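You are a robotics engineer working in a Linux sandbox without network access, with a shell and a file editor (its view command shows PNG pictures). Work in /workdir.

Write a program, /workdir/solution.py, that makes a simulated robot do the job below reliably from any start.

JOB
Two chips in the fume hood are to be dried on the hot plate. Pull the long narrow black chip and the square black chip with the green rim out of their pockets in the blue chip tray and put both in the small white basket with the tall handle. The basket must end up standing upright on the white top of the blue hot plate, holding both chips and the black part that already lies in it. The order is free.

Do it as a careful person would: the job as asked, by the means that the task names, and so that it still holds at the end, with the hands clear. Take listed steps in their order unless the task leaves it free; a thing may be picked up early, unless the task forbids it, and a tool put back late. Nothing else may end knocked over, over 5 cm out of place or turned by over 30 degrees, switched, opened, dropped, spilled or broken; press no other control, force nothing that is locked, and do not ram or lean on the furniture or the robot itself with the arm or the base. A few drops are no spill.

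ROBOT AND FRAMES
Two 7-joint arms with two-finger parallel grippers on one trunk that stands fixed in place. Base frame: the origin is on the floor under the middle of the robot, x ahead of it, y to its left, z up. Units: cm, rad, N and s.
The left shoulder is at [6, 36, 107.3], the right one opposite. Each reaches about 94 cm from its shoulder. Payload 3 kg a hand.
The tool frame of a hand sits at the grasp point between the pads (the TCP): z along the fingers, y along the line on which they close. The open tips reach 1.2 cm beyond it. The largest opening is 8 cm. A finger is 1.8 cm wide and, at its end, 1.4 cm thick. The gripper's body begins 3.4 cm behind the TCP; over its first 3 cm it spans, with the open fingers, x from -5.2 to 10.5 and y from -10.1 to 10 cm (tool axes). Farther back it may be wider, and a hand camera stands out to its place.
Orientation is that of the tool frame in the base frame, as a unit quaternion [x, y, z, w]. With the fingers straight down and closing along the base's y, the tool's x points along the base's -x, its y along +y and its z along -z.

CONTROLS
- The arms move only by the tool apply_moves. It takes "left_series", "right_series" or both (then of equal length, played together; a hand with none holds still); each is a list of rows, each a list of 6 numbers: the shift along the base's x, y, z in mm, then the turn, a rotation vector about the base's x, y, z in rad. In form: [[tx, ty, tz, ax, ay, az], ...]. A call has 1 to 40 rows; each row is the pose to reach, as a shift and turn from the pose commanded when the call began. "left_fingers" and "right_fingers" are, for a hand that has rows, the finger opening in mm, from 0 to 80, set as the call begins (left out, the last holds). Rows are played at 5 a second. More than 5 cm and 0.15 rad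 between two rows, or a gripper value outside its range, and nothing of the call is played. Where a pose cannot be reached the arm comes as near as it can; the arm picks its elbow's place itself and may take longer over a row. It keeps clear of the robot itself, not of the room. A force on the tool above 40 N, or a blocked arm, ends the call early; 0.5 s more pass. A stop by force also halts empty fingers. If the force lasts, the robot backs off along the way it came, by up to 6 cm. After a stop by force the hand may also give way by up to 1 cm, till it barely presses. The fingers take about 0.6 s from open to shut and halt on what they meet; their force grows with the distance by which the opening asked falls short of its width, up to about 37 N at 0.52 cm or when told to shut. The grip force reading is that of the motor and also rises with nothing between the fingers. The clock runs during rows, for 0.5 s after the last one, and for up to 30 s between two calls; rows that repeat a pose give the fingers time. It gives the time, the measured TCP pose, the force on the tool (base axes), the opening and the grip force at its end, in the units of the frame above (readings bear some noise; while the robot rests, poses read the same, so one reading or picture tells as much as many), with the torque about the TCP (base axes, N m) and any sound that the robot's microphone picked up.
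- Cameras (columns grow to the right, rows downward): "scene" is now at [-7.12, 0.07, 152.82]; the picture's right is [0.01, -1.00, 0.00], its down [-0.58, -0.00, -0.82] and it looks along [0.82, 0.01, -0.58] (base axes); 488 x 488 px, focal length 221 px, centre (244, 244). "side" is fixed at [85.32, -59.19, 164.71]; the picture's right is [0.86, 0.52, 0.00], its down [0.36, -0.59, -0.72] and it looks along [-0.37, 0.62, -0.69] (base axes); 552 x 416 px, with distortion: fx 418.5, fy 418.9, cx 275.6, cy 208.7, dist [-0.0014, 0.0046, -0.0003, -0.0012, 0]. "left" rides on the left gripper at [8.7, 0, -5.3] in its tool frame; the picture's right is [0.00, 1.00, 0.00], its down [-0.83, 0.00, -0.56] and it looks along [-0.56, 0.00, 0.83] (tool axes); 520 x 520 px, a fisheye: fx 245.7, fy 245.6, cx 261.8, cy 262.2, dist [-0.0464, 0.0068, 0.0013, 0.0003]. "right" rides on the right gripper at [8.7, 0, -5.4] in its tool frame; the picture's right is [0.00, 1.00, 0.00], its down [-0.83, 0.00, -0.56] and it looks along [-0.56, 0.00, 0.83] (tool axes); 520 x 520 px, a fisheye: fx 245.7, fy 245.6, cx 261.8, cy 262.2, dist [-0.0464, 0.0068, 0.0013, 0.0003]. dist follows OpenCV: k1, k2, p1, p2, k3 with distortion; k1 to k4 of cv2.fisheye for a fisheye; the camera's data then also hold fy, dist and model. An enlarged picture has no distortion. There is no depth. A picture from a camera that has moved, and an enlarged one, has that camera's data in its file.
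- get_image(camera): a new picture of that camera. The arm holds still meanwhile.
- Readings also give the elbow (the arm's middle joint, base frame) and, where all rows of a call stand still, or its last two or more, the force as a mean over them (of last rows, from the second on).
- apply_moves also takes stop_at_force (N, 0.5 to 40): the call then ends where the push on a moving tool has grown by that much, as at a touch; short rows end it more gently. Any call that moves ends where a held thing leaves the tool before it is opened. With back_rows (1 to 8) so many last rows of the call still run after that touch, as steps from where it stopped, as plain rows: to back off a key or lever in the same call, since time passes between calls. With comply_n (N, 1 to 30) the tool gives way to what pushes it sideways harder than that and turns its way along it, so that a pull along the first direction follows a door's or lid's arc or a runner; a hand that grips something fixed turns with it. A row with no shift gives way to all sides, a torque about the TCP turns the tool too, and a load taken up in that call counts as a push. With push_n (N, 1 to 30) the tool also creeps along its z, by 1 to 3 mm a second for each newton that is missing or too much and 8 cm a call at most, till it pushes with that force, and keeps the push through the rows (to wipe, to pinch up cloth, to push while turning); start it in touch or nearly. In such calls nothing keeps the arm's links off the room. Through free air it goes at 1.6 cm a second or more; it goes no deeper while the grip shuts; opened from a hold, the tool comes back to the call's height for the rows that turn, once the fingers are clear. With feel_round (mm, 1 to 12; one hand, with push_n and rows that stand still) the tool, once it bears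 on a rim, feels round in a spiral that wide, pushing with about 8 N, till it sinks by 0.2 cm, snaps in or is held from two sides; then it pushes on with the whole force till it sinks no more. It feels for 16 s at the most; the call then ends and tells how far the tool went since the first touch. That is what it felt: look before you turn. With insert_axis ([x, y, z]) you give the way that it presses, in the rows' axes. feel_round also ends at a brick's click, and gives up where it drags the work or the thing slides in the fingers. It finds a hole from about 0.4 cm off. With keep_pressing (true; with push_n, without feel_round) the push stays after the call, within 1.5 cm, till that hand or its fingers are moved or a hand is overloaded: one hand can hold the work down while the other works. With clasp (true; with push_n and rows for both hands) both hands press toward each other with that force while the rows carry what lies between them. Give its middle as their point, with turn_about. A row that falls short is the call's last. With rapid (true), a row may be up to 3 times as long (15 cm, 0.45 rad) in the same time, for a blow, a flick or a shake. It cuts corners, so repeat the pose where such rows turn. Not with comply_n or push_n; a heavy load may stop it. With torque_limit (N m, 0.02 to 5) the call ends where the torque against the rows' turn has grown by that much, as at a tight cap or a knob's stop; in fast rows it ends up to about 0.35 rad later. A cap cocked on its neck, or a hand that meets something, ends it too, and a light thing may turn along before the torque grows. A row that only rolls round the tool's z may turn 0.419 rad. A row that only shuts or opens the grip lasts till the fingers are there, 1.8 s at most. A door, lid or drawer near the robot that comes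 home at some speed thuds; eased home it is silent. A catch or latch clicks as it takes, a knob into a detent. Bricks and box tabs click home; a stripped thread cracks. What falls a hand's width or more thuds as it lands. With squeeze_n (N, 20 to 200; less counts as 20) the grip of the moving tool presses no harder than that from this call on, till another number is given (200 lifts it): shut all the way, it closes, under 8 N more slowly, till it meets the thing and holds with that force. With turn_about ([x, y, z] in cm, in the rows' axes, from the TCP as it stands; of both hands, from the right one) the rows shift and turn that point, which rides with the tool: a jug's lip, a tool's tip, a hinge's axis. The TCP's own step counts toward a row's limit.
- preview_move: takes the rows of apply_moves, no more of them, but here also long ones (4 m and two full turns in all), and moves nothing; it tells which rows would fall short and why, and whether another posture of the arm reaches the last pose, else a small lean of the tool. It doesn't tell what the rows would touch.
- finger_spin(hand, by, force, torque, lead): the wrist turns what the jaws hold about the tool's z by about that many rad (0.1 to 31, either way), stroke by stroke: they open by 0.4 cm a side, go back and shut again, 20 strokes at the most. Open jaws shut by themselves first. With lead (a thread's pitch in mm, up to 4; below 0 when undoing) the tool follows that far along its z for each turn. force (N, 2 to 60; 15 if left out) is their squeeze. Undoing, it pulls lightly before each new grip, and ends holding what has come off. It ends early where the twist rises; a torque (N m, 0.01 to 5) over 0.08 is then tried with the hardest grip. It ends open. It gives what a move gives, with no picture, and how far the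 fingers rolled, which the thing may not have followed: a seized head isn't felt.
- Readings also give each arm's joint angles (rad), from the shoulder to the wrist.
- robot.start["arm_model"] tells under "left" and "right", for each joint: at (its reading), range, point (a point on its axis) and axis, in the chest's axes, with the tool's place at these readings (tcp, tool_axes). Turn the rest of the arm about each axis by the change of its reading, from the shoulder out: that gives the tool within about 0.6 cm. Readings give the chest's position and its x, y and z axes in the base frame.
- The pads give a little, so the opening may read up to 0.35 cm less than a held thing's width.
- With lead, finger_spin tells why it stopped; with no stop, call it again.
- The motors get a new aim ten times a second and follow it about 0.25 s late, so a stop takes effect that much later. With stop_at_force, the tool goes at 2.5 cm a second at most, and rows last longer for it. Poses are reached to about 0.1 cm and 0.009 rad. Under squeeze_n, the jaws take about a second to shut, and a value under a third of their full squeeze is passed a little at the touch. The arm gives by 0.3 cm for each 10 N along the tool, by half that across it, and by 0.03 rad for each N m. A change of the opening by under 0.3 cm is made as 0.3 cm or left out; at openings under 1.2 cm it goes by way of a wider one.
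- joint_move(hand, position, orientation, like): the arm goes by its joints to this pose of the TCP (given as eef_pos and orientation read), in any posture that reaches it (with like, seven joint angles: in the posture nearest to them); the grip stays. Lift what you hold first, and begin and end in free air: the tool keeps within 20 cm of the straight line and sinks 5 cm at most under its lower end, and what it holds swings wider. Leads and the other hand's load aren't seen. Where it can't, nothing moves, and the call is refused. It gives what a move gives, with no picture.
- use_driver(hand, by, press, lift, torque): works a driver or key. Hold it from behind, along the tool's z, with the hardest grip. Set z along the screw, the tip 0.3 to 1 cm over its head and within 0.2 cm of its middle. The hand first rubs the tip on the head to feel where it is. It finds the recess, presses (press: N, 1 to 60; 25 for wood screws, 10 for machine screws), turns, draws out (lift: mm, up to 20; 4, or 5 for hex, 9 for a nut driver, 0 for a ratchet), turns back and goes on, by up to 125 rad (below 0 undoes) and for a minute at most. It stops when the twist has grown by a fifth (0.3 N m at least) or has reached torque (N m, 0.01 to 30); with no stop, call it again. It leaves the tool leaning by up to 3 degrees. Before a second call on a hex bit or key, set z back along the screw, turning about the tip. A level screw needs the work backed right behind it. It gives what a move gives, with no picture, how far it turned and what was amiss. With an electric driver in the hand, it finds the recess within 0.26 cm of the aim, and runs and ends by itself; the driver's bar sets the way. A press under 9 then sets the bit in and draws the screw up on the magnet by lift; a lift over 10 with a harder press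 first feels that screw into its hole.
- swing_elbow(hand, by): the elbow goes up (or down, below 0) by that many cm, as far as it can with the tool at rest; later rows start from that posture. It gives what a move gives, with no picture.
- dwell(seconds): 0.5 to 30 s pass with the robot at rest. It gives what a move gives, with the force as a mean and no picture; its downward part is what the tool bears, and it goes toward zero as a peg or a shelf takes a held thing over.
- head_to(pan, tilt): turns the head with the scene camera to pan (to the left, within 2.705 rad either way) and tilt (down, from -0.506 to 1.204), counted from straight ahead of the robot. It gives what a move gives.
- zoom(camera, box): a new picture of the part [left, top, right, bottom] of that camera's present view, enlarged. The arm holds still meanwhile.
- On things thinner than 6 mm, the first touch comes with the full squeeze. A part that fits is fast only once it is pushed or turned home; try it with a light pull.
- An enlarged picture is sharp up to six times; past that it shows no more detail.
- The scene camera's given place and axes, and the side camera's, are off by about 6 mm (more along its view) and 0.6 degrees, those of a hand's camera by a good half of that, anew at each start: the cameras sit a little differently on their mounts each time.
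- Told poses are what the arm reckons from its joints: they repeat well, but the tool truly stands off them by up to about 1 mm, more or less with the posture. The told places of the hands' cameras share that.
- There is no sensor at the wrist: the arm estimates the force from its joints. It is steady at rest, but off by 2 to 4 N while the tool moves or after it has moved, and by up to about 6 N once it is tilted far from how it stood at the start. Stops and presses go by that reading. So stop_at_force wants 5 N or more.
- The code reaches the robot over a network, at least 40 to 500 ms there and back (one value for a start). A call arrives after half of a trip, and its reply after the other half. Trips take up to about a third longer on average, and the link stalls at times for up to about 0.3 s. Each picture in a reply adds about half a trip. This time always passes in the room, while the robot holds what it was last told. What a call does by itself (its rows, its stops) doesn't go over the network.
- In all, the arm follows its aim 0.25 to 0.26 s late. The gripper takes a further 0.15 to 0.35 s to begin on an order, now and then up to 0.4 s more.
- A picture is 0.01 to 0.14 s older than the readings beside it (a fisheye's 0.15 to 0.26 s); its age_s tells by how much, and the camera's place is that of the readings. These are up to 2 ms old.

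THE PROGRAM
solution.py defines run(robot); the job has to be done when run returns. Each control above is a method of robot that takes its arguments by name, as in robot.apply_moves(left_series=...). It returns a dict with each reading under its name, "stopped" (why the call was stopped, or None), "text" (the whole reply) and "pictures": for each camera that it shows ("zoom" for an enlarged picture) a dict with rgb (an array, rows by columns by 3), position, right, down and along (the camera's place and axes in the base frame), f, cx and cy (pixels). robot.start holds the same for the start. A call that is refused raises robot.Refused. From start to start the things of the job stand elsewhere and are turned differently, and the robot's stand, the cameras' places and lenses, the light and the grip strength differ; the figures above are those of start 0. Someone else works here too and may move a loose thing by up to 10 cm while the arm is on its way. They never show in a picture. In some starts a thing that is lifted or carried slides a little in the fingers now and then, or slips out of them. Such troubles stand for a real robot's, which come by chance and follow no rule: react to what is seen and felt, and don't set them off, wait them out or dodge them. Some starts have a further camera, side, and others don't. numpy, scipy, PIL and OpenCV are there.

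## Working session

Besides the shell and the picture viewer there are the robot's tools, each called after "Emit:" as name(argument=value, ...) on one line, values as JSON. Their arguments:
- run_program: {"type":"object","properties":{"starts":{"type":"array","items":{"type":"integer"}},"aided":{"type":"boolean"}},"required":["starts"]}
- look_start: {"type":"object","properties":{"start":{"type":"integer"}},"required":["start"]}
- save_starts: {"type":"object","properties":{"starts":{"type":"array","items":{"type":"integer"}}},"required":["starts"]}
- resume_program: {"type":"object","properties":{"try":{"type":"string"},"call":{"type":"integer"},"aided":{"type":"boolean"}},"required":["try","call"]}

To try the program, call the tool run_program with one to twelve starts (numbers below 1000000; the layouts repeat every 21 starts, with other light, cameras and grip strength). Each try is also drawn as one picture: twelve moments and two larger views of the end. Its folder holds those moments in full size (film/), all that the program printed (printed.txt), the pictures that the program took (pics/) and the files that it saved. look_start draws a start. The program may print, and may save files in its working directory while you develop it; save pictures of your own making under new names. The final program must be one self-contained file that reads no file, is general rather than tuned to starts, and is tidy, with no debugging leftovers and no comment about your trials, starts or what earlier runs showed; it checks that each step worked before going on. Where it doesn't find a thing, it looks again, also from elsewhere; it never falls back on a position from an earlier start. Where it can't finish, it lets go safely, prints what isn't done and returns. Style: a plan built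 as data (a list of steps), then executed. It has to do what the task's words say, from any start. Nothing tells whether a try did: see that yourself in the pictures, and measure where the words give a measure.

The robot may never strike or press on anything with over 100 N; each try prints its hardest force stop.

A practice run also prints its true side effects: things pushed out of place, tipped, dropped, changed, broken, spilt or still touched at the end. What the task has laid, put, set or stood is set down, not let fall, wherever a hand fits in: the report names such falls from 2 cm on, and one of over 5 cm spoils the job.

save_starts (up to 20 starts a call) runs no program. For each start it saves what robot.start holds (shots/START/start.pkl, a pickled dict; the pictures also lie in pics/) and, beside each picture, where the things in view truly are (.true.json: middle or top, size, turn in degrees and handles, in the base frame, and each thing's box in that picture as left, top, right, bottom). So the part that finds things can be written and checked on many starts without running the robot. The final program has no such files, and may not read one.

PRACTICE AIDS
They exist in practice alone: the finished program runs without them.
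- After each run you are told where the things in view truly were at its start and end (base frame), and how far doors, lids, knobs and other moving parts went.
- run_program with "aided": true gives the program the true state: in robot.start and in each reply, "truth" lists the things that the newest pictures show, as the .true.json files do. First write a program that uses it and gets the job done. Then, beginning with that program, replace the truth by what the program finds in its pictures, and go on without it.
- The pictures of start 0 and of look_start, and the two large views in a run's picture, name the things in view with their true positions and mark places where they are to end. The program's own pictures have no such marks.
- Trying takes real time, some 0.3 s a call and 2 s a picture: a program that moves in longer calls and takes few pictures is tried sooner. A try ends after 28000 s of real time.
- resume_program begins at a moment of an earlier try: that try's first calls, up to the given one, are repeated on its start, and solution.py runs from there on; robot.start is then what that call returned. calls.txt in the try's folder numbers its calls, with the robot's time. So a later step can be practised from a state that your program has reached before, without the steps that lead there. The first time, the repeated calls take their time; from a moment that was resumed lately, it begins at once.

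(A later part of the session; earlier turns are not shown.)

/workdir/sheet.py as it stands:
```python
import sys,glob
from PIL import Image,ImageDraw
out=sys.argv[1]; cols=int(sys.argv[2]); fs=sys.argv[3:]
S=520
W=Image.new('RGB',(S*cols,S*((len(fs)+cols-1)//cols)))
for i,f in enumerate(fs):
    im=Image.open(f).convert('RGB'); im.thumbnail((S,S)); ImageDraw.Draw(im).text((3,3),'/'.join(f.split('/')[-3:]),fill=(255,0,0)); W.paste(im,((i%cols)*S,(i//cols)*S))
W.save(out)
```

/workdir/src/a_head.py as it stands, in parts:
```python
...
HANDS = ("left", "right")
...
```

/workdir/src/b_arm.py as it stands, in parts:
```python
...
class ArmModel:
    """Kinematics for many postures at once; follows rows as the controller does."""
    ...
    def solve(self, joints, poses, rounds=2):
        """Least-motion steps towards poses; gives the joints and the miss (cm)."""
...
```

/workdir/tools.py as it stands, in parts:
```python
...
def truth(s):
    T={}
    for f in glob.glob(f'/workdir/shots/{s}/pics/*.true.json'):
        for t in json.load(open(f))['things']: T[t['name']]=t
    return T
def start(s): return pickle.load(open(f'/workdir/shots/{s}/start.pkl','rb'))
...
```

```bash
cd /workdir && cat opt.py opt2.py opt3.py solution.py; python3 -c "
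from tools import *
for s in range(21):
    T=truth(s)
    print(s, T['blue hot plate top']['top'], 'tray',T['chip tray']['centre'],'basket',T['dipping basket']['centre'],T['dipping basket']['yaw'],'long',T['long chip']['centre'],T['long chip']['yaw'],T['long chip'].get('tilt'), 'side' in start(s)['pictures'])
"
```

```text
import numpy as np
from lib0 import Rx,Ry,Rz,DOWN
from scipy.optimize import differential_evolution
def box(lo,hi,st=0.3):
    g=[np.linspace(a,b,max(2,int((b-a)/st)+1)) for a,b in zip(lo,hi)]
    P=np.stack(np.meshgrid(*g),-1).reshape(-1,3)
    return P[((np.isclose(P,lo))|(np.isclose(P,hi))).any(1)]
def finger(w,hull):
    P=[]
    for z in np.arange(1.2,-3.4,-0.1):
        t=np.interp(-z,[-1.2,2.7] if hull else [0.75,2.7],[1.42,2.6]); hw=np.interp(-z,[-1.2,-0.8,0.75,3],[0.7,0.88,0.9,1.05])
        for s in(-1,1):
            for x in(-hw,0,hw):
                for y in (0,t/2,t): P.append([x,s*(w/2+y),z])
    return np.array(P)
def sd(P,lo,hi):
    d=np.maximum(np.array(lo)-P,P-np.array(hi)); return np.linalg.norm(np.maximum(d,0),axis=1)+np.minimum(d.max(1),0)
H=np.vstack([box([3,-.25,4],[3.5,.25,12.5]),box([2.8,-1.2,12.5],[3.7,1.2,15.5])])
def handle_clear(R,p):
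    L=(H-p)@R
    d=[sd(L,[-2.1,-10.2,-10],[2.1,10.2,-3.4]),sd(L,[-5.2,-1.5,-8.6],[-2.0,1.5,-4.2]),sd(L,[2,-.8,-10],[6,.8,-6.8]),sd(L,[5,-.8,-8.7],[8,.8,-5.8]),sd(L,[7.2,-1.4,-8.5],[11,1.4,-4.4])]
    r=np.hypot(L[:,0],L[:,1]); d.append(np.maximum(r-3.2,L[:,2]+6.5)); d.append(np.maximum(r-4.4,L[:,2]+11))
    d.append(sd(L,[-2.5,-9,-15],[2.5,9,-10]))
    return min(x.min() for x in d)
def rim_clear(W):
    out=np.maximum(np.abs(W[:,0]),np.abs(W[:,1]))
    return np.maximum(3.1-out,W[:,2]-4.0).min()
def pose(v,h,off=0):
    R=Rz(v[0])@Ry(-v[1])@Rx(v[2])@DOWN
    return R,np.array([v[3],v[4],h])-R@[off,0,1.3]
if __name__=='__main__':
  for hull in (0,1):
    F=finger(3.8,hull)
    for h in (2.6,3.0,3.4):
      for name,b in (('box side',[(0,70),(-10,45)]),('cam side',[(110,180),(-45,10)])):
        def f(v):
            R,p=pose(v,h); return -min(rim_clear(F@R.T+p),handle_clear(R,p)-0.3)
        r=differential_evolution(f,b+[(-25,25),(-1,1),(-1,1)],seed=1,maxiter=60,popsize=12,tol=1e-3)
        print(hull,h,name,r.x.round(2),round(-r.fun,2))
from opt import *
import sys
BODY=np.vstack([box([-2.1,-10.2,-10],[2.1,10.2,-3.4],1),box([-5.2,-1.5,-8.6],[-2.9,1.5,-4.2],1),box([7.2,-1.4,-8.5],[11,1.4,-4.4],1)])
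def wall(W):
    out=np.maximum(np.abs(W[:,0]),np.abs(W[:,1]))
    a=np.abs(out-3.3)-0.2; b=W[:,2]-4.0
    return np.where((a>0)&(b>0),np.hypot(a,b),np.maximum(a,b)).min()
def parts(v,h,F,off=0):
    R,p=pose(v,h,off)
    C=box([off-1.75,-1.75,1.1],[off+1.75,1.75,1.5],0.5)@R.T+p
    B=BODY@R.T+p; W=F@R.T+p
    return dict(f=rim_clear(W),h=handle_clear(R,p)-0.3,body=min(wall(B)-0.3,B[:,2].min()-1.0),chip=3.1-np.abs(C[:,:2]).max()+0.1,low=min(C[:,2].min(),W[:,2].min())-1.8+0.6)
if __name__=='__main__':
  for hull in (1,):
    F=finger(3.8,hull)
    for h in (3.0,3.4):
     for off in (0,0.8,-0.8):
      for name,b in (('box',[(0,90),(-10,45)]),('box0',[(0,20),(-10,45)]),('cam',[(100,180),(-45,10)])):
        r=differential_evolution(lambda v:-min(parts(v,h,F,off).values()),b+[(-45,45),(-1.1,1.1),(-1.1,1.1)],seed=1,maxiter=80,popsize=14,tol=1e-3,polish=False)
        print(hull,h,off,name,r.x.round(1).tolist(),{k:round(float(x),2) for k,x in parts(r.x,h,F,off).items()})
from opt import *
def sdP(A,B):
    from scipy.spatial import cKDTree
    return cKDTree(B).query(A)[0].min()
for name,w,off,half,zc,floor in (('bga',3.8,1.15,(1.75,1.75,.2),1.3,1.8),('long',1.9,0.6,(1.85,.7,.4),1.15,2.2),('long',1.9,0.0,(1.85,.7,.4),1.15,2.2)):
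  F=finger(w,1)
  for tilt in (30,40):
    for d in (0,20,45,70,90):
      for sh in (0,-0.4):
        R=Rz(d)@Ry(-tilt)@DOWN
        C=box([off-half[0],-half[1],zc-half[2]],[off+half[0],half[1],zc+half[2]])@R.T
        c=C.mean(0); p=Rz(d)@[sh,0,0]-c; p[2]=floor-C[:,2].min()
        W=F@R.T+p
        print(name,off,'tilt',tilt,'d',d,'sh',sh,'centre z %.2f fingerlow %.2f rim %.2f handle body %.2f finger %.2f chip %.2f'%(c[2]+p[2],W[:,2].min(),rim_clear(W),handle_clear(R,p),sdP(W,H),3.1-np.abs((C+p)[:,:2]).max()))
import numpy as np, cv2, pickle
from scipy.spatial.transform import Rotation as Rot
DOWN=np.array([[-1.,0,0],[0,1,0],[0,0,-1]])
def Rz(a): return Rot.from_rotvec([0,0,np.radians(a)]).as_matrix()
def Ry(a): return Rot.from_rotvec([0,np.radians(a),0]).as_matrix()
def Rx(a): return Rot.from_rotvec([np.radians(a),0,0]).as_matrix()
class X:
    def __init__(s,robot):
        s.r=robot; s.last=robot.start; s.n=0
        s.p={h:np.array(s.last[h+'_eef_pos']) for h in('left','right')}
        s.R={h:Rot.from_quat(s.last[h+'_orientation']).as_matrix() for h in('left','right')}
        s.T={}; s.upd(robot.start)
    def upd(s,r):
        s.last=r
        t=r.get('truth')
        if t:
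            if isinstance(t,dict): t=t.get('things',t)
            for x in t: s.T[x['name']]=x
    def go(s,h,p,R=None,step=3.0,astep=0.12,fingers=None,hold=0,say=True,**kw):
        p=np.array(p,float); R=s.R[h] if R is None else R
        d=p-s.p[h]; rv=Rot.from_matrix(R@s.R[h].T).as_rotvec()
        n=max(1,int(np.ceil(max(np.linalg.norm(d)/step,np.linalg.norm(rv)/astep))))
        n=min(n,40-hold)
        rows=[list(d*10*(i+1)/n)+list(rv*(i+1)/n) for i in range(n)]
        rows+= [rows[-1]]*hold
        a={h+'_series':rows}
        if fingers is not None: a[h+'_fingers']=fingers
        r=s.r.apply_moves(**a,**kw); s.upd(r)
        if r['stopped']:
            s.p[h]=np.array(r[h+'_eef_pos']); s.R[h]=Rot.from_quat(r[h+'_orientation']).as_matrix()
        else: s.p[h]=p; s.R[h]=R
        if say: print('go',h,p.round(2),'->',r[h+'_eef_pos'],'F',r[h+'_wrist_force'],'w',r[h+'_gripper_width'],'g',r[h+'_grasp_force'],'el',r[h+'_elbow'],'q',r[h+'_joint angles'],'stop',r['stopped'],'pics',list(r.get('pictures',{})))
        return r
    def pic(s,c):
        r=s.r.get_image(camera=c); s.upd(r); return r['pictures'][c]
    def zoom(s,c,box):
        r=s.r.zoom(camera=c,box=[int(b) for b in box]); s.upd(r); return r['pictures']['zoom']
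    def zoom_at(s,c,P,half):
        im=s.pic(c); u=proj(im,np.array([P]))[0]
        return s.zoom(c,[u[0]-half,u[1]-half,u[0]+half,u[1]+half])
def proj(c,P):
    d=np.asarray(P,float)-c['position']
    x,y,z=d@c['right'],d@c['down'],d@c['along']
    if c.get('model')=='fisheye':
        r=np.hypot(x,y); t=np.arctan2(r,z); k=c['dist']
        td=t*(1+k[0]*t**2+k[1]*t**4+k[2]*t**6+k[3]*t**8); a=td/np.maximum(r,1e-9)
    else: a=1/z
    return np.stack([c['cx']+c['f']*x*a,c['cy']+c.get('fy',c['f'])*y*a],-1)
def run(robot):
    x=X(robot); T=x.T
    x.go('left',[22,20,125],DOWN);x.go('right',[22,-20,125],DOWN)
    x.go('left',[22,40,100],DOWN);x.go('right',[22,-40,100],DOWN)
    for pan,tilt in ((0,0.6),(0.8,0.5),(-0.8,0.5)):
        r=robot.head_to(pan=pan,tilt=tilt); print(r['text'],list(r['pictures'])); x.pic('scene')
    robot.head_to(pan=0,tilt=0.6)
    x.go('left',[22,20,110],DOWN)
    x.go('left',[25,10,118],Rx(-56)@Rz(-90)@DOWN); x.pic('left')
    x.go('left',[22,30,110],DOWN)
    x.go('left',[25,30,110],Ry(-56)@DOWN); x.pic('left')
    x.go('left',[25,10,110],Ry(-56)@DOWN); x.pic('left')
    x.go('left',[25,30,110],DOWN)
    x.go('right',[25,-30,110],Ry(-56)@DOWN); x.pic('right')
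    for by in (-5,-5,-5):
        r=robot.swing_elbow(hand='right',by=by); print(r['right_joint angles'],r['right_elbow'],r['text'][-200:])
    x.go('right',[45,-20,105],DOWN);x.go('right',[55,-20,100],DOWN);x.go('right',[50,-5,100],DOWN);x.go('right',[55,-20,100],DOWN);x.go('right',[45,-20,105],DOWN)
0 [70.0, 22.0, 97.0] tray [60.0, -6.0, 87.8] basket [65.6, -30.6, 95.2] -19.0 long [62.7, -7.2, 88.5] -35.0 6 TrueTraceback (most recent call last):
  File "<string>", line 5, in <module>
    print(s, T['blue hot plate top']['top'], 'tray',T['chip tray']['centre'],'basket',T['dipping basket']['centre'],T['dipping basket']['yaw'],'long',T['long chip']['centre'],T['long chip']['yaw'],T['long chip'].get('tilt'), 'side' in start(s)['pictures'])
                                                    ~^^^^^^^^^^^^^
KeyError: 'chip tray'
```

View /workdir/start0/pics/000_side.png

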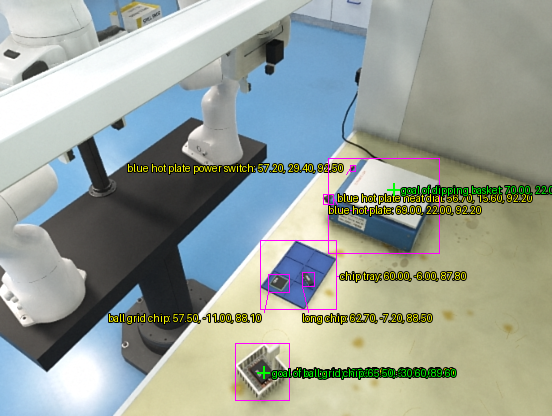

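View /workdir/start0/pics/000_scene.png

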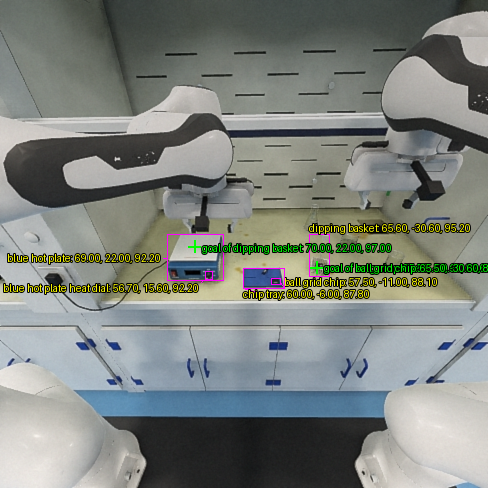

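```bash
cd /workdir && python3 -c "
from tools import *
for s in range(21):
    T=truth(s); st=start(s)
    g=lambda n,k:T.get(n,{}).get(k)
    print(s, g('blue hot plate top','top'), 'sq',g('ball grid chip','centre'),'basket',g('dipping basket','centre'),g('dipping basket','yaw'),'long',g('long chip','centre'),g('long chip','yaw'),g('long chip','tilt'), 'side' in st['pictures'], st['left_eef_pos'],st['right_eef_pos'])
print(truth(0))
st=start(0); print({k:(v if k not in('pictures','text') else '') for k,v in st.items()})
print({k:{a:b for a,b in v.items() if a!='rgb'} for k,v in st['pictures'].items()})
"; ls runs/*/pics | head -150
```

```text
0 [70.0, 22.0, 97.0] sq [57.5, -11.0, 88.1] basket [65.6, -30.6, 95.2] -19.0 long [62.7, -7.2, 88.5] -35.0 6 True [40.02, 9.07, 124.17] [37.82, -30.29, 131.43]
1 [65.0, 22.0, 97.0] sq [52.5, -11.0, 88.1] basket [59.2, -21.6, 95.2] -151.0 long [51.5, -3.6, 88.6] -11.0 1 True [32.82, 7.18, 133.88] [35.54, -20.58, 126.44]
2 [60.0, 12.0, 97.0] sq [47.5, -21.0, 88.1] basket [69.8, -14.4, 95.2] -98.0 long [53.0, -20.4, 88.5] -77.0 5 True [33.13, 5.57, 143.15] [29.42, -16.3, 132.56]
3 [70.0, 7.0, 97.0] sq [57.5, -26.0, 88.1] basket [77.5, -32.6, 95.2] -124.0 long [58.2, -21.2, 88.3] -67.0 0 True [40.47, 6.97, 132.81] [37.98, -30.29, 125.16]
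4 [70.0, 22.0, 97.0] sq [57.5, -11.0, 88.1] basket [79.5, -3.5, 95.2] -108.0 long [59.7, -2.1, 88.6] -91.0 0 True [37.09, 17.64, 131.73] [39.1, -12.38, 132.36]
5 [60.0, 17.0, 97.0] sq [47.5, -16.0, 88.1] basket [73.2, -37.0, 95.2] -145.0 long [53.0, -7.4, 88.5] -90.0 6 True [33.27, 4.63, 143.07] [30.88, -27.05, 124.67]
6 [60.0, 22.0, 97.0] sq [47.5, -11.0, 88.1] basket [54.2, -22.3, 95.2] 8.0 long [51.4, -1.3, 88.5] -166.0 5 True [32.07, 10.11, 126.33] [29.81, -15.43, 124.56]
7 [60.0, 22.0, 97.0] sq [47.5, -11.0, 88.1] basket [82.4, -5.9, 95.2] 31.0 long [49.9, -2.4, 88.6] 39.0 0 True [31.04, 12.89, 126.61] [30.55, -13.95, 125.46]
8 [60.0, 17.0, 97.0] sq [47.5, -16.0, 88.1] basket [74.3, -10.3, 95.2] -58.0 long [46.5, -11.5, 88.5] 31.0 5 True [32.22, 9.55, 129.43] [29.42, -16.26, 131.0]
9 [65.0, 27.0, 97.0] sq [52.5, -6.0, 88.1] basket [70.3, -26.8, 95.2] -178.0 long [57.3, -7.2, 88.3] -160.0 0 True [31.77, 10.84, 127.09] [34.01, -22.98, 129.89]
10 [80.0, 2.0, 97.0] sq [67.5, -31.0, 88.1] basket [74.6, -42.6, 95.2] 125.0 long [72.2, -20.4, 88.3] -75.0 0 True [48.49, 1.66, 129.4] [44.29, -44.14, 128.75]
11 [65.0, 12.0, 97.0] sq [52.5, -21.0, 88.1] basket [68.6, -33.8, 95.2] -165.0 long [53.1, -15.9, 88.5] 172.0 5 True [33.16, 5.33, 133.8] [35.73, -32.82, 133.38]
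12 [70.0, 22.0, 97.0] sq [57.5, -11.0, 88.1] basket [85.7, -9.8, 95.2] -20.0 long [60.8, -7.2, 88.6] -38.0 0 True [39.39, 11.56, 133.99] [38.58, -14.06, 134.77]
13 [70.0, 17.0, 97.0] sq [57.5, -16.0, 88.1] basket [81.9, -34.2, 95.2] 11.0 long [63.1, -6.4, 88.3] -15.0 0 True [40.06, 8.79, 133.17] [36.99, -31.42, 131.92]
14 [60.0, 32.0, 97.0] sq [47.5, -1.0, 88.1] basket [73.5, -20.0, 95.2] 134.0 long [51.8, 8.0, 88.5] 72.0 5 True [31.52, 11.66, 126.72] [31.34, -12.03, 132.45]
15 [60.0, 12.0, 97.0] sq [47.5, -21.0, 88.1] basket [82.4, -25.2, 95.2] -168.0 long [50.9, -14.2, 88.6] -136.0 0 True [33.51, 2.63, 143.1] [26.79, -20.31, 134.51]
16 [75.0, 27.0, 97.0] sq [62.5, -6.0, 88.1] basket [86.3, -25.6, 95.2] 93.0 long [64.0, -2.0, 88.5] -42.0 6 True [45.84, 16.02, 127.7] [42.08, -24.18, 133.33]
17 [60.0, 17.0, 97.0] sq [47.5, -16.0, 88.1] basket [69.4, -18.6, 95.2] 23.0 long [54.2, -9.9, 88.5] 82.0 5 True [31.93, 10.42, 124.59] [29.82, -15.46, 131.18]
18 [60.0, 22.0, 97.0] sq [47.5, -11.0, 88.1] basket [72.8, -19.0, 95.2] -32.0 long [50.3, -6.8, 88.6] -116.0 11 True [32.95, 6.4, 143.11] [29.71, -15.76, 128.59]
19 [60.0, 17.0, 97.0] sq [47.5, -16.0, 88.1] basket [55.5, -35.3, 95.2] -135.0 long [51.9, -9.5, 88.5] -46.0 6 True [33.24, 5.2, 143.01] [29.89, -28.09, 129.49]
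20 [75.0, 12.0, 97.0] sq [62.5, -21.0, 88.1] basket [64.6, -31.6, 95.2] -10.0 long [67.8, -21.7, 88.3] 0.0 0 True [40.76, 4.93, 134.29] [43.0, -28.76, 124.26]
{'long chip': {'name': 'long chip', 'centre': [62.7, -7.2, 88.5], 'size': [3.7, 1.4, 0.8], 'yaw': -35.0, 'tilt': 6, 'foot_top_z': [87.9, 89.1], 'box': [180, 266, 192, 282]}, 'dipping basket': {'name': 'dipping basket', 'centre': [65.6, -30.6, 95.2], 'size': [7.2, 7.0, 15.5], 'yaw': -19.0, 'tilt': 0, 'foot_top_z': [87.5, 103.0], 'box': [76, 264, 124, 338]}, 'ball grid chip': {'name': 'ball grid chip', 'centre': [57.5, -11.0, 88.1], 'size': [3.5, 3.5, 0.4], 'yaw': -90.0, 'tilt': 0, 'foot_top_z': [87.9, 88.3], 'box': [157, 245, 175, 260]}, 'blue hot plate top': {'name': 'blue hot plate top', 'top': [70.0, 22.0, 97.0], 'size': [17.6, 17.6], 'yaw': -90.0}, 'blue hot plate heat dial': {'name': 'blue hot plate heat dial', 'centre': [56.7, 15.6, 92.2], 'handles': [[56.4, 15.6, 92.2]], 'moves': 'turns', 'axis': [1.0, 0.0, 0.0], 'pivot': [58.0, 15.6, 92.2], 'now': 0.0, 'shut_open': [0.0, 240.0], 'box': [289, 253, 302, 270]}, 'blue hot plate power switch': {'name': 'blue hot plate power switch', 'centre': [57.2, 29.4, 92.5], 'handles': [[56.8, 29.4, 92.4]], 'moves': 'turns', 'axis': [0.0, 1.0, 0.0], 'pivot': [57.3, 29.4, 92.5], 'now': -13.0, 'shut_open': [-13.0, 13.0], 'box': [358, 260, 370, 269]}, 'chip tray': {'name': 'chip tray', 'centre': [60.0, -6.0, 87.8], 'size': [16.0, 11.0, 0.7], 'yaw': -90.0, 'tilt': 0, 'foot_top_z': [87.5, 88.2], 'box': [151, 238, 228, 284]}, 'blue hot plate': {'name': 'blue hot plate', 'centre': [69.0, 22.0, 92.2], 'size': [20.0, 22.0, 9.5], 'yaw': -90.0, 'tilt': 0, 'foot_top_z': [87.5, 97.0], 'box': [271, 257, 377, 353]}}
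{'stopped': None, 'text': '', 'time': 0.0, 'left_eef_pos': [40.02, 9.07, 124.17], 'left_orientation': [-0.001, 1.0, 0.0, -0.001], 'left_wrist_force': [0.0, 0.0, 0.0], 'left_wrist_torque': [0.0, 0.0, 0.0], 'left_gripper_width': 8.0, 'left_grasp_force': 0.0, 'left_joint angles': [0.469, -0.394, 0.159, 2.037, 0.061, 1.496, 0.614], 'left_elbow': [1.3, 36.9, 139.6], 'right_eef_pos': [37.82, -30.29, 131.43], 'right_orientation': [0.0, 1.0, 0.0, 0.002], 'right_wrist_force': [0.0, 0.0, 0.0], 'right_wrist_torque': [0.0, 0.0, 0.0], 'right_gripper_width': 8.0, 'right_grasp_force': 0.1, 'right_joint angles': [0.047, -0.665, 0.079, 2.058, 0.049, 1.744, 0.117], 'right_elbow': [-7.01, -35.98, 137.19], 'chest position': [0.0, -0.0, 107.29], 'chest axes': [[1.0, 0.0, 0.0], [0.0, 1.0, 0.0], [0.0, 0.0, 1.0]], 'head pan, tilt': [0.007, 0.614], 'pictures': '', 'arm_model': {'left': {'at': [0.47002, -0.39375, 0.15917, 2.0368, 0.06126, 1.49505, 0.61348], 'range': [[-2.86234, 2.86234], [-1.72788, 1.72788], [-2.86234, 2.86234], [0.10472, 3.03687], [-2.86234, 2.86234], [-0.57596, 3.12414], [-3.64774, 2.07694]], 'point': [[6.0, 36.0, 0.0], [6.0, 36.0, 0.0], [-4.81, 41.49, 29.18], [1.31, 36.92, 32.31], [32.86, 14.13, 37.58], [32.86, 14.13, 37.58], [40.05, 9.07, 26.87]], 'axis': [[0.0, 0.0, -1.0], [0.453, 0.8915, 0.0], [0.342, -0.1738, -0.9235], [0.5778, 0.8139, 0.0608], [-0.8157, 0.5733, 0.0766], [0.575, 0.8182, -0.0003], [0.001, -0.0003, 1.0]], 'slides': [False, False, False, False, False, False, False], 'tcp': [40.04, 9.07, 16.87], 'tool_axes': [[-1.0, -0.0009, 0.001], [-0.0009, 1.0, 0.0003], [-0.001, 0.0003, -1.0]]}, 'right': {'at': [0.04643, -0.66462, 0.07854, 2.05722, 0.04922, 1.74411, 0.11694], 'range': [[-2.86234, 2.86234], [-1.72788, 1.72788], [-2.86234, 2.86234], [0.10472, 3.03687], [-2.86234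, 2.86234], [-0.57596, 3.12414], [-3.64774, 2.07694]], 'point': [[6.0, -36.0, 0.0], [6.0, -36.0, 0.0], [-13.47, -36.9, 24.87], [-7.03, -35.96, 29.95], [29.03, -31.31, 44.8], [29.03, -31.31, 44.8], [37.8, -30.28, 34.13]], 'axis': [[0.0, 0.0, 1.0], [-0.0464, 0.9989, 0.0], [-0.6161, -0.0286, 0.7871], [-0.1079, 0.993, -0.0484], [0.9777, 0.1148, 0.1756], [-0.1166, 0.9932, 0.0], [0.0031, 0.0004, -1.0]], 'slides': [False, False, False, False, False, False, False], 'tcp': [37.83, -30.28, 24.13], 'tool_axes': [[-1.0, 0.0001, -0.0031], [0.0001, 1.0, 0.0004], [0.0031, 0.0004, -1.0]]}}}
{'scene': {'position': array([-7.1200e+00,  7.0000e-02,  1.5282e+02]), 'right': array([ 0.0068, -1.    ,  0.    ]), 'down': array([-0.5766, -0.0039, -0.817 ]), 'along': array([ 0.817 ,  0.0056, -0.5766]), 'f': 221.4, 'cx': 244.0, 'cy': 244.0, 'age_s': 0.036}, 'right': {'position': array([ 29.16, -30.28, 136.78]), 'right': array([-0.e+00,  1.e+00, -6.e-04]), 'down': array([8.252e-01, 4.000e-04, 5.649e-01]), 'along': array([ 5.649e-01, -5.000e-04, -8.252e-01]), 'f': 245.7, 'cx': 261.8, 'cy': 262.2, 'fy': 245.6, 'dist': array([-0.0464,  0.0068,  0.0013,  0.0003]), 'model': 'fisheye', 'age_s': 0.229}, 'left': {'position': array([ 31.33,   9.05, 129.52]), 'right': array([-8.e-04,  1.e+00, -5.e-04]), 'down': array([0.8274, 0.001 , 0.5616]), 'along': array([ 5.616e-01,  1.000e-04, -8.274e-01]), 'f': 245.7, 'cx': 261.8, 'cy': 262.2, 'fy': 245.6, 'dist': array([-0.0464,  0.0068,  0.0013,  0.0003]), 'model': 'fisheye', 'age_s': 0.157}, 'side': {'position': array([ 85.32, -59.19, 164.71]), 'right': array([0.8554, 0.518 , 0.    ]), 'down': array([ 0.3589, -0.5925, -0.7212]), 'along': array([-0.3736,  0.6169, -0.6927]), 'f': 418.5, 'cx': 275.6, 'cy': 208.7, 'fy': 418.9, 'dist': array([-0.0014,  0.0046, -0.0003, -0.0012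,  0.    ]), 'model': 'radial', 'age_s': 0.062}}
runs/003_start0/pics:
000_left.json
000_left.png
000_right.json
000_right.png
000_scene.json
000_scene.png
000_side.json
000_side.png
001_side.json
001_side.png
002_zoom.json
002_zoom.png
003_side.json
003_side.png
004_zoom.json
004_zoom.png
009_right.json
009_right.png
010_zoom.json
010_zoom.png
011_right.json
011_right.png
012_zoom.json
012_zoom.png
013_right.json
013_right.png
014_zoom.json
014_zoom.png
017_right.json
017_right.png
018_zoom.json
018_zoom.png
019_side.json
019_side.png
020_zoom.json
020_zoom.png
021_scene.json
021_scene.png
022_zoom.json
022_zoom.png
025_right.json
025_right.png
026_zoom.json
026_zoom.png
027_right.json
027_right.png
029_zoom.json
029_zoom.png
030_scene.json
030_scene.png
031_zoom.json
031_zoom.png

runs/004_start13/pics:
000_left.json
000_left.png
000_right.json
000_right.png
000_scene.json
000_scene.png
000_side.json
000_side.png
006_scene.json
006_scene.png
007_zoom.json
007_zoom.png
008_scene.json
008_scene.png
009_zoom.json
009_zoom.png
010_right.json
010_right.png
011_zoom.json
011_zoom.png
014_scene.json
014_scene.png
015_zoom.json
015_zoom.png
016_scene.json
016_scene.png
017_zoom.json
017_zoom.png
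018_right.json
018_right.png
019_zoom.json
019_zoom.png
021_scene.json
021_scene.png
022_zoom.json
022_zoom.png
023_scene.json
023_scene.png
024_zoom.json
024_zoom.png
025_right.json
025_right.png
026_zoom.json
026_zoom.png

runs/005_start13/pics:
000_left.json
000_left.png
000_right.json
000_right.png
000_scene.json
000_scene.png
000_side.json
000_side.png
007_left.json
007_left.png
008_zoom.json
008_zoom.png
009_left.json
009_left.png
010_zoom.json
010_zoom.png
013_left.json
013_left.png
014_zoom.json
014_zoom.png
015_left.json
015_left.png
016_zoom.json
016_zoom.png
033_right.json
033_right.png
034_zoom.json
034_zoom.png
037_right.json
037_right.png
038_zoom.json
038_zoom.png
040_right.json
040_right.png
041_zoom.json
041_zoom.png
042_side.json
042_side.png
043_zoom.json
043_zoom.png

runs/006_start6/pics:
000_left.json
000_left.png
000_right.json
000_right.png
000_scene.json
000_scene.png
000_side.json
```

```bash
cd /workdir && python3 sheet.py pics/s1.png 4 runs/003_start0/pics/{009_right,010_zoom,013_right,014_zoom,017_right,018_zoom,025_right,026_zoom}.png runs/006_start6/pics/0[1-9]*.png && ls runs/006_start6/pics runs/007_start7/pics | grep png
```

```text
000_left.png
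000_right.png
000_scene.png
000_side.png
006_right.png
007_zoom.png
010_right.png
011_zoom.png
014_right.png
015_zoom.png
018_right.png
019_zoom.png
024_right.png
025_zoom.png
027_scene.png
028_zoom.png
029_side.png
030_zoom.png
032_left.png
033_zoom.png
034_left.png
035_zoom.png
038_left.png
039_zoom.png
040_left.png
041_zoom.png
043_left.png
044_zoom.png
045_left.png
046_zoom.png
000_left.png
000_right.png
000_scene.png
000_side.png
007_scene.png
009_scene.png
011_scene.png
016_left.png
020_left.png
022_left.png
026_right.png
```

View /workdir/pics/s1.png

```text
read_image /workdir/pics/s1.png failed: ret.returncode=1, ret.stderr=b'convert: the picture is 2080x4160 pixels; each side may be at most 4096\n'
```

```bash
cd /workdir && python3 sheet.py pics/s1.png 4 runs/003_start0/pics/{009_right,010_zoom,013_right,014_zoom,017_right,018_zoom,025_right,026_zoom}.png runs/006_start6/pics/{006_right,007_zoom,014_right,015_zoom}.png;python3 sheet.py pics/s2.png 4 runs/006_start6/pics/{027_scene,028_zoom,032_left,033_zoom,038_left,039_zoom,043_left,044_zoom}.png runs/007_start7/pics/{007_scene,009_scene,011_scene,016_left}.png
```

```text
(no output)
```

View /workdir/pics/s1.png

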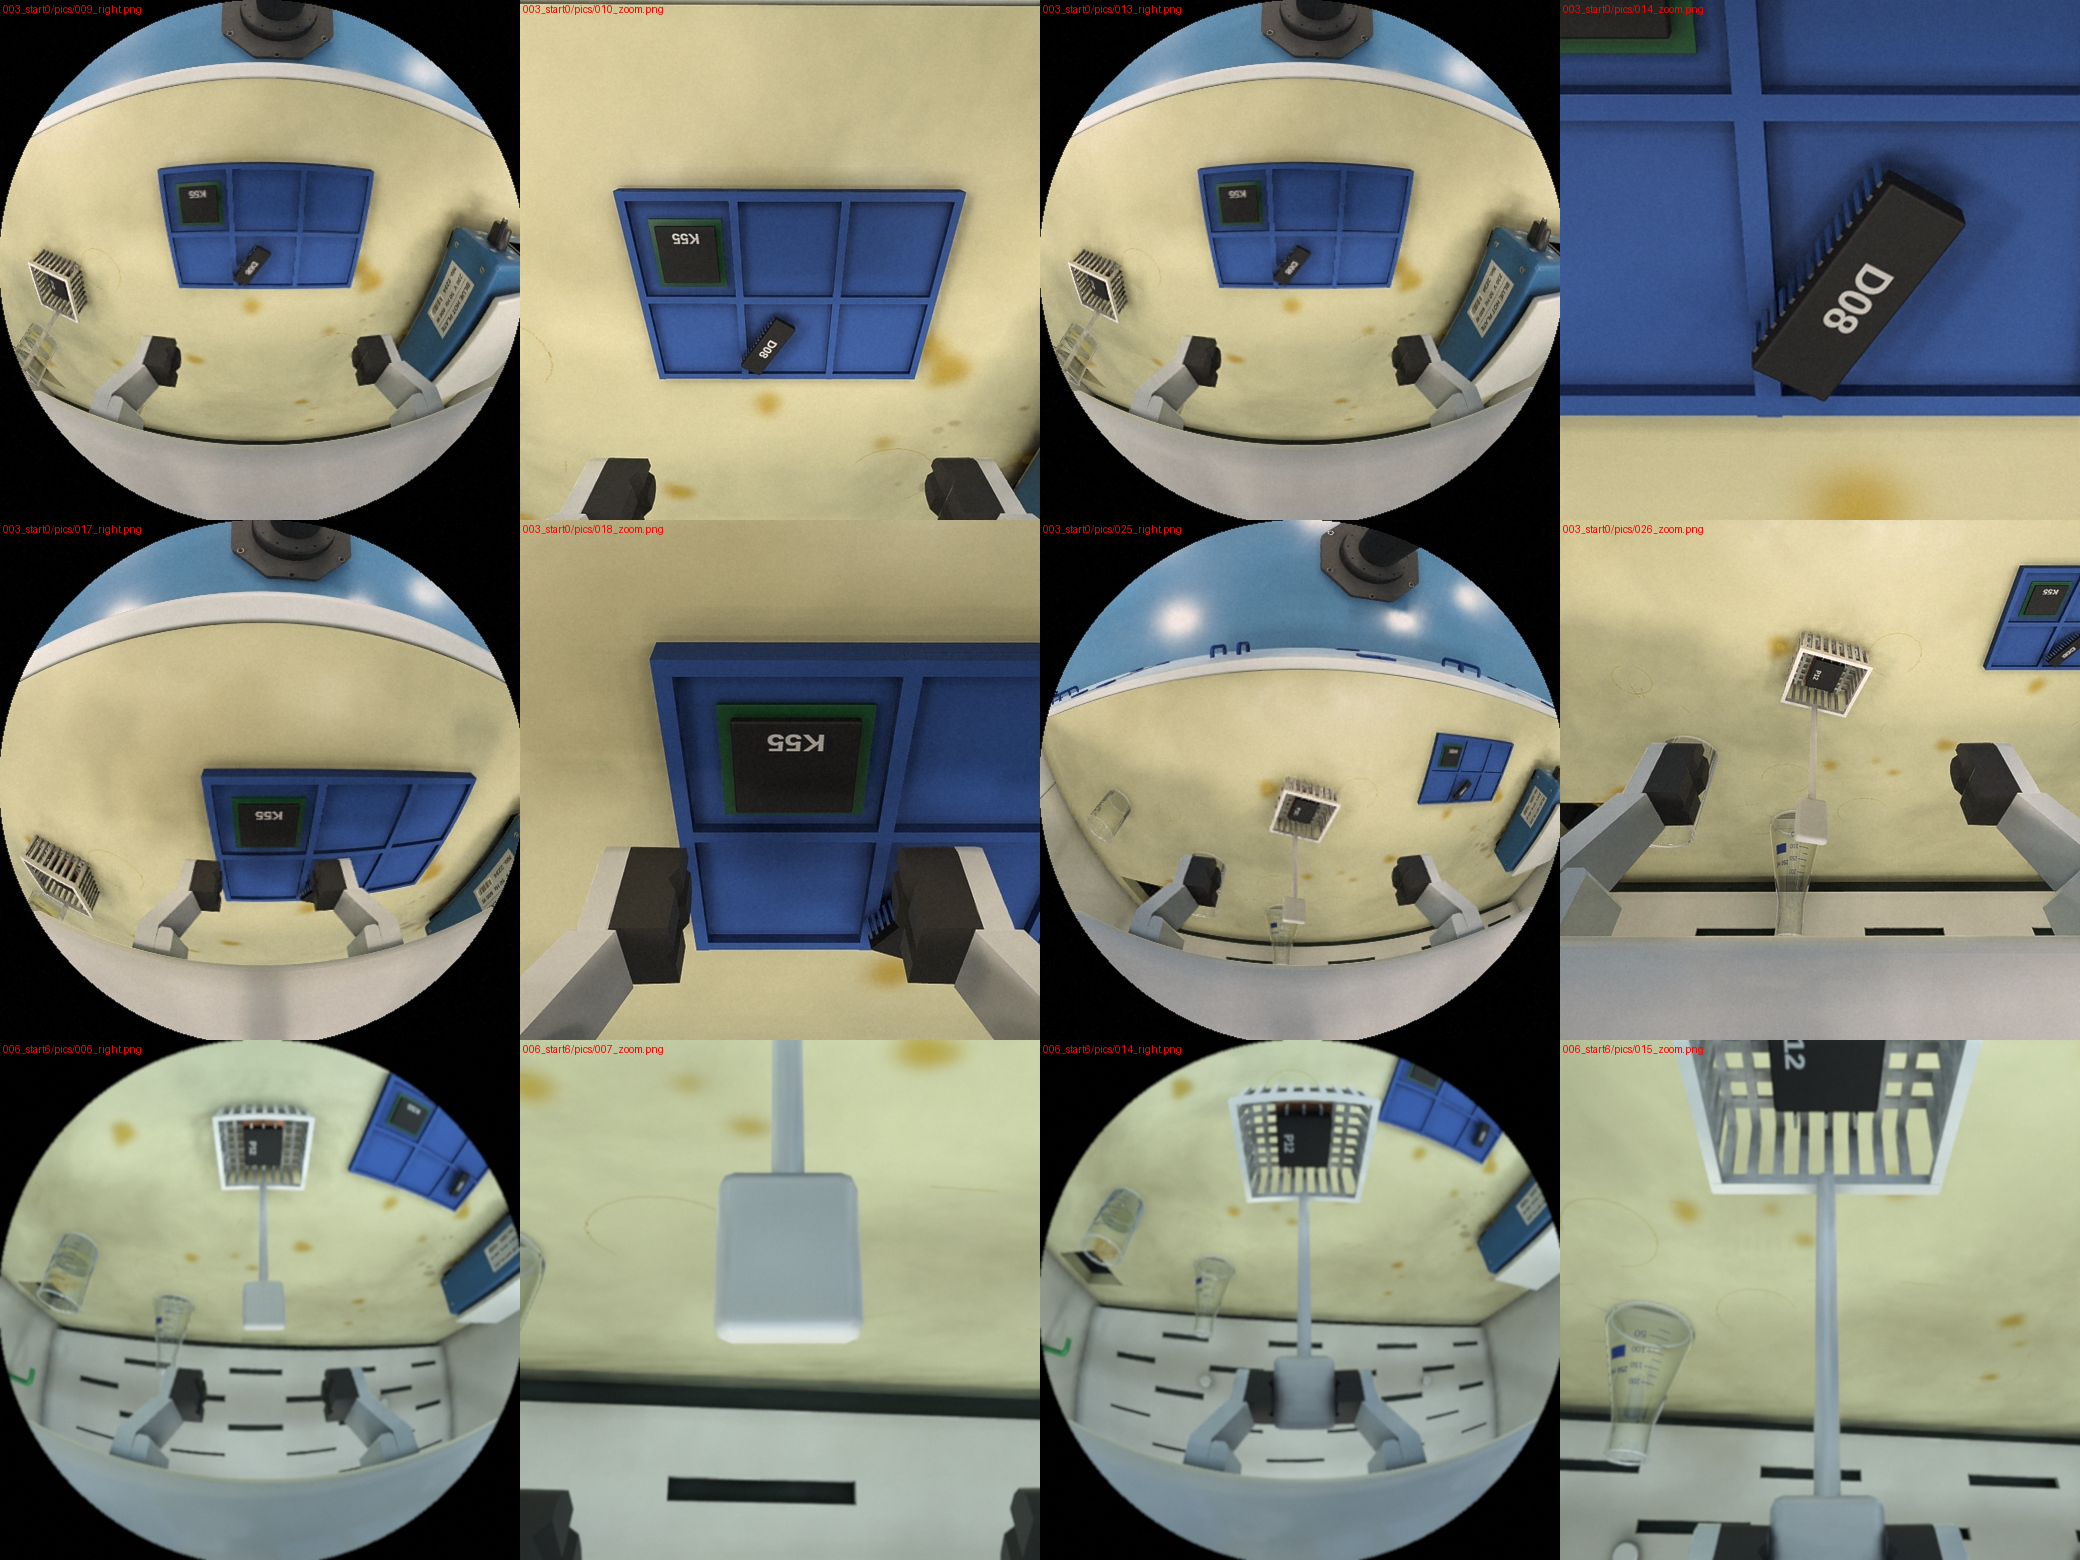

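View /workdir/pics/s2.png

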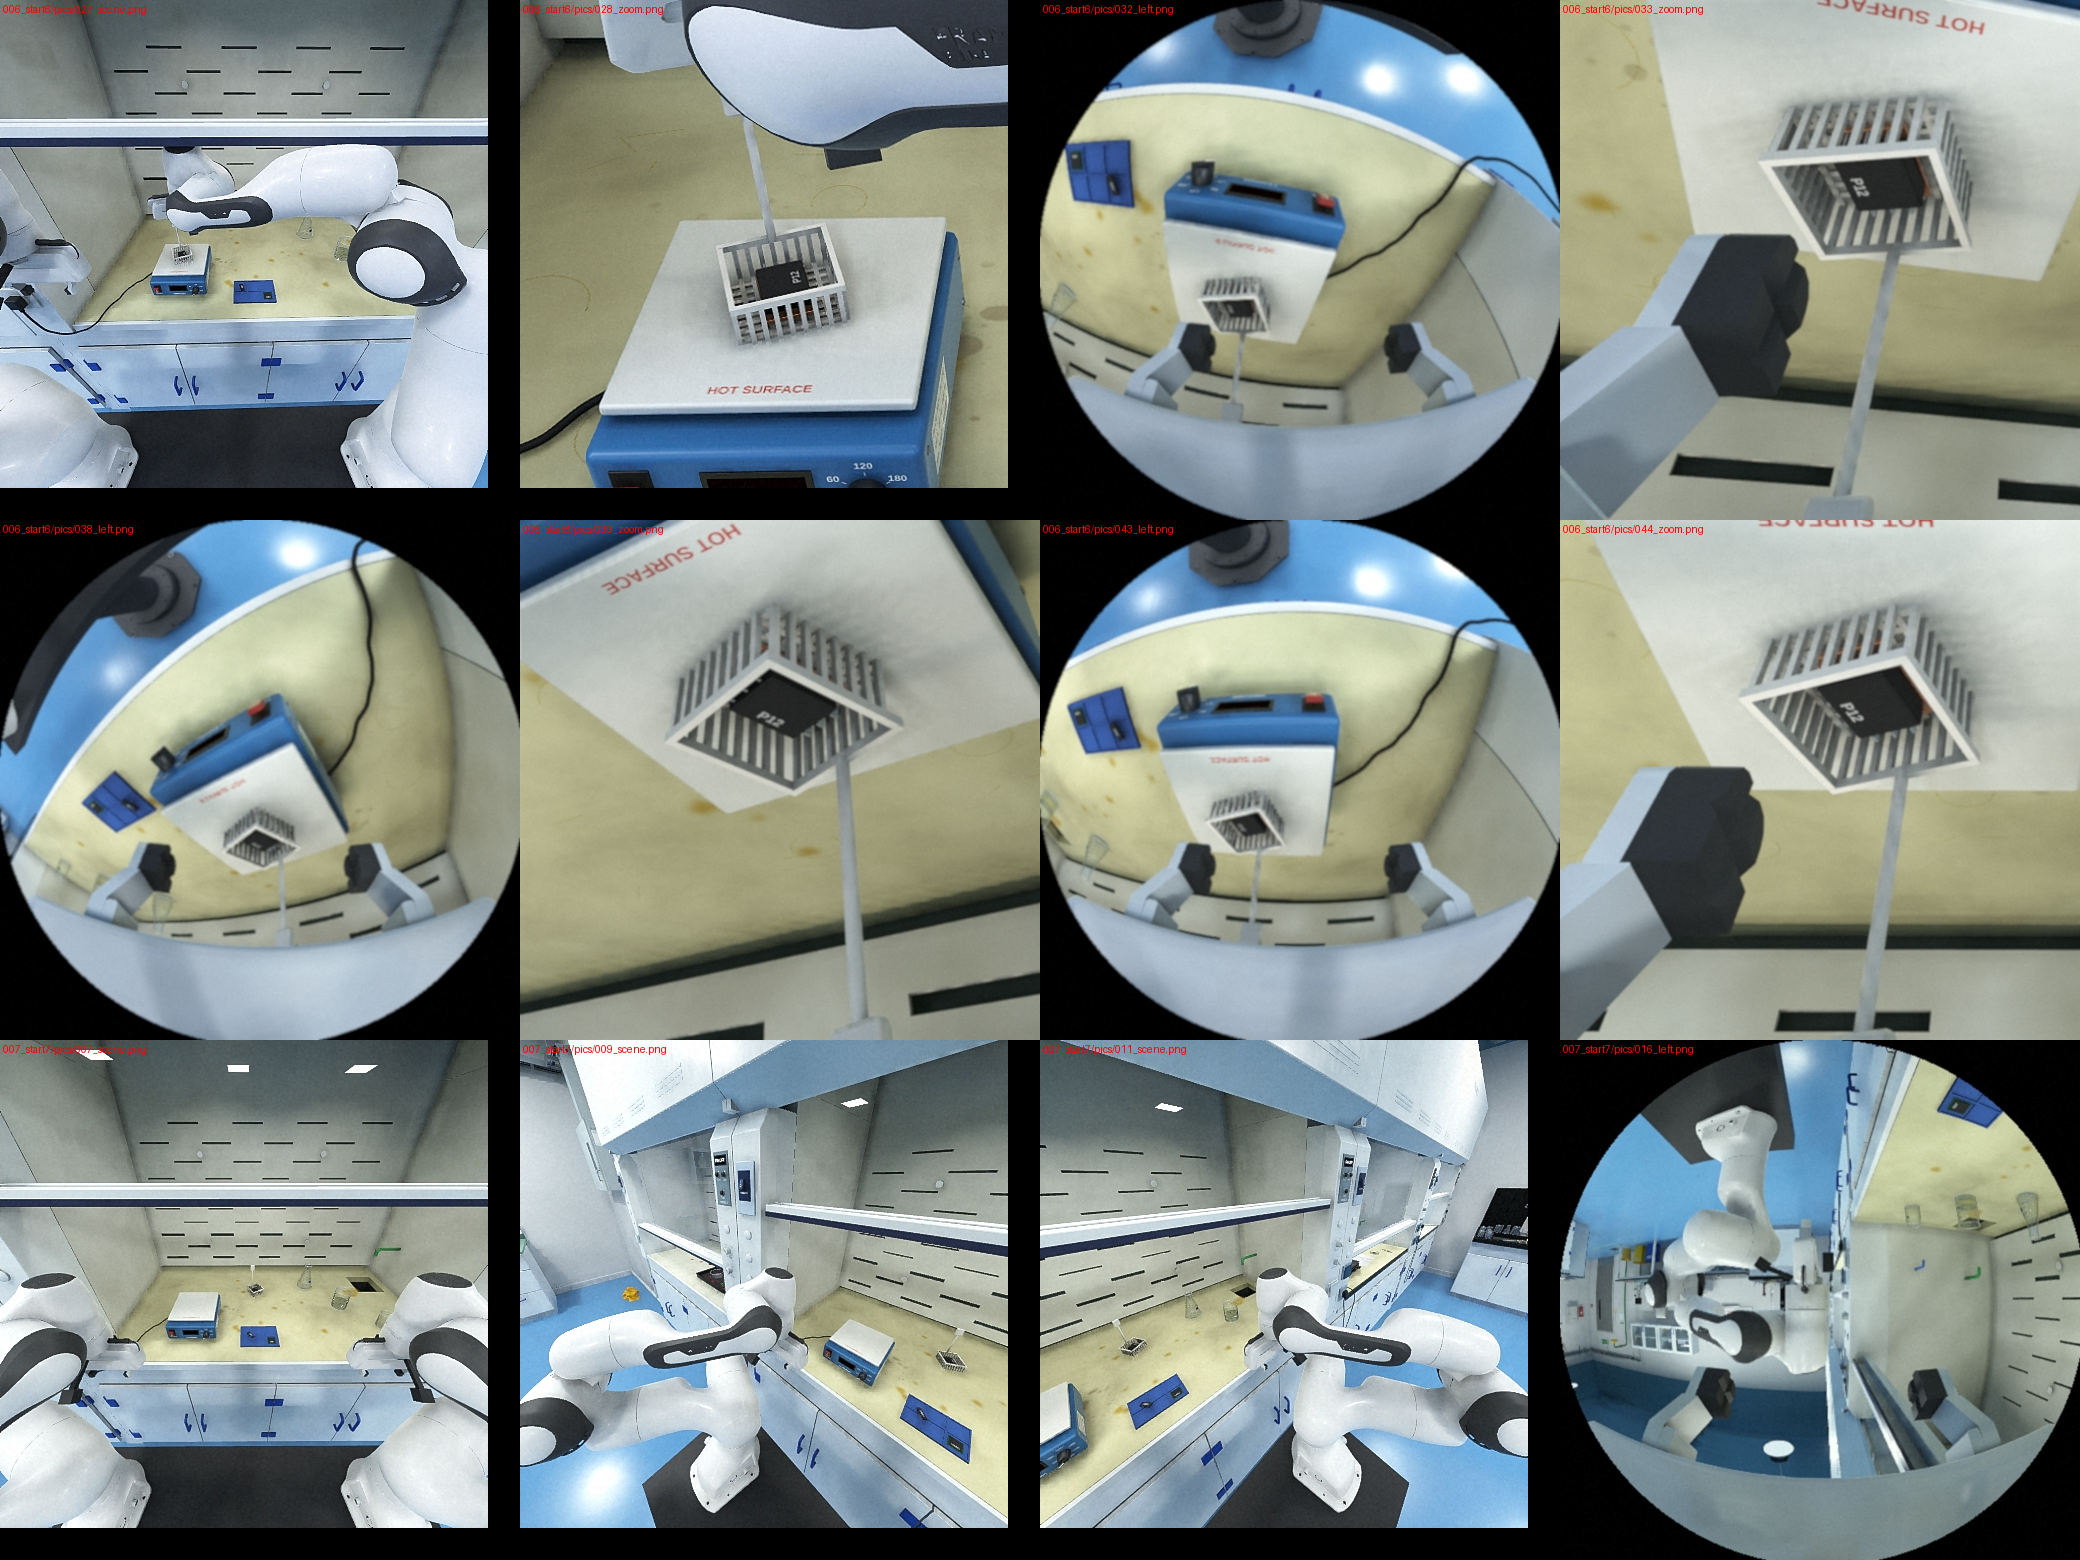

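```bash
cd /workdir && mkdir -p dev && cat > dev/collect1.py <<'EOF'
import pickle, json
def proj(c,P):
    d=np.asarray(P,float)-c['position']
    x,y,z=d@c['right'],d@c['down'],d@c['along']
    return np.stack([c['cx']+c['f']*x/z,c['cy']+c['f']*y/z],-1)
def run(robot):
    last=robot.start; T={}
    def upd(r):
        for t in r.get('truth') or []: T[t['name']]=t
        return r
    upd(last)
    M={h:ArmModel(h,last) for h in HANDS}
    ser={}
    for h in HANDS:
        p=np.array(last[h+'_eef_pos']); park=np.array([23,35*M[h].side,117.])
        mid=np.array([24,p[1]+0.3*(park[1]-p[1]),p[2]])
        pts=list(np.linspace(p,mid,9)[1:])+list(np.linspace(mid,park,11)[1:])
        ser[h+'_series']=[list((q-p)*10)+[0,0,0] for q in pts]
    r=robot.apply_moves(**ser); print(r['text'])
    for h in HANDS:
        park=np.array([23,35*M[h].side,117.,0,0])
        q,_=M[h].solve(np.array([[0,-1.0,0.05,2.7,0.05,1.8,0]]),park[None],20)
        t0=r['time']
        r=robot.joint_move(hand=h,position=list(park[:3]),orientation=[0,1,0,0],like=list(q[0])); print(q.round(3),r[h+'_joint angles'],r[h+'_eef_pos'],r[h+'_orientation'],r['time']-t0,r['text'][:200])
    robot.head_to(pan=0,tilt=0.65)
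    c=upd(robot.get_image(camera='scene'))['pictures']['scene']
    def zoom(lo,hi):
        u=proj(c,np.array(list(itertools.product(*zip(lo,hi)))))
        b=[int(v) for v in (*u.min(0),*u.max(0))]
        z=upd(robot.zoom(camera='scene',box=b))['pictures']['zoom']; print(b,z['rgb'].shape,z['f'])
    zoom((40,-55,87.5),(105,45,97))
    zoom((40,-8,87.5),(105,45,97))
    zoom((40,-55,87.5),(105,5,97))
    b=np.array(T['dipping basket']['centre']); zoom(b-8,b+8)
    b=np.array(T['chip tray']['centre']); zoom(b-[11,11,0],b+[11,11,0])
    json.dump(T,open('truth.json','w'))
EOF
cat src/a_head.py src/b_arm.py dev/collect1.py > solution.py
```

```text
(no output)
```

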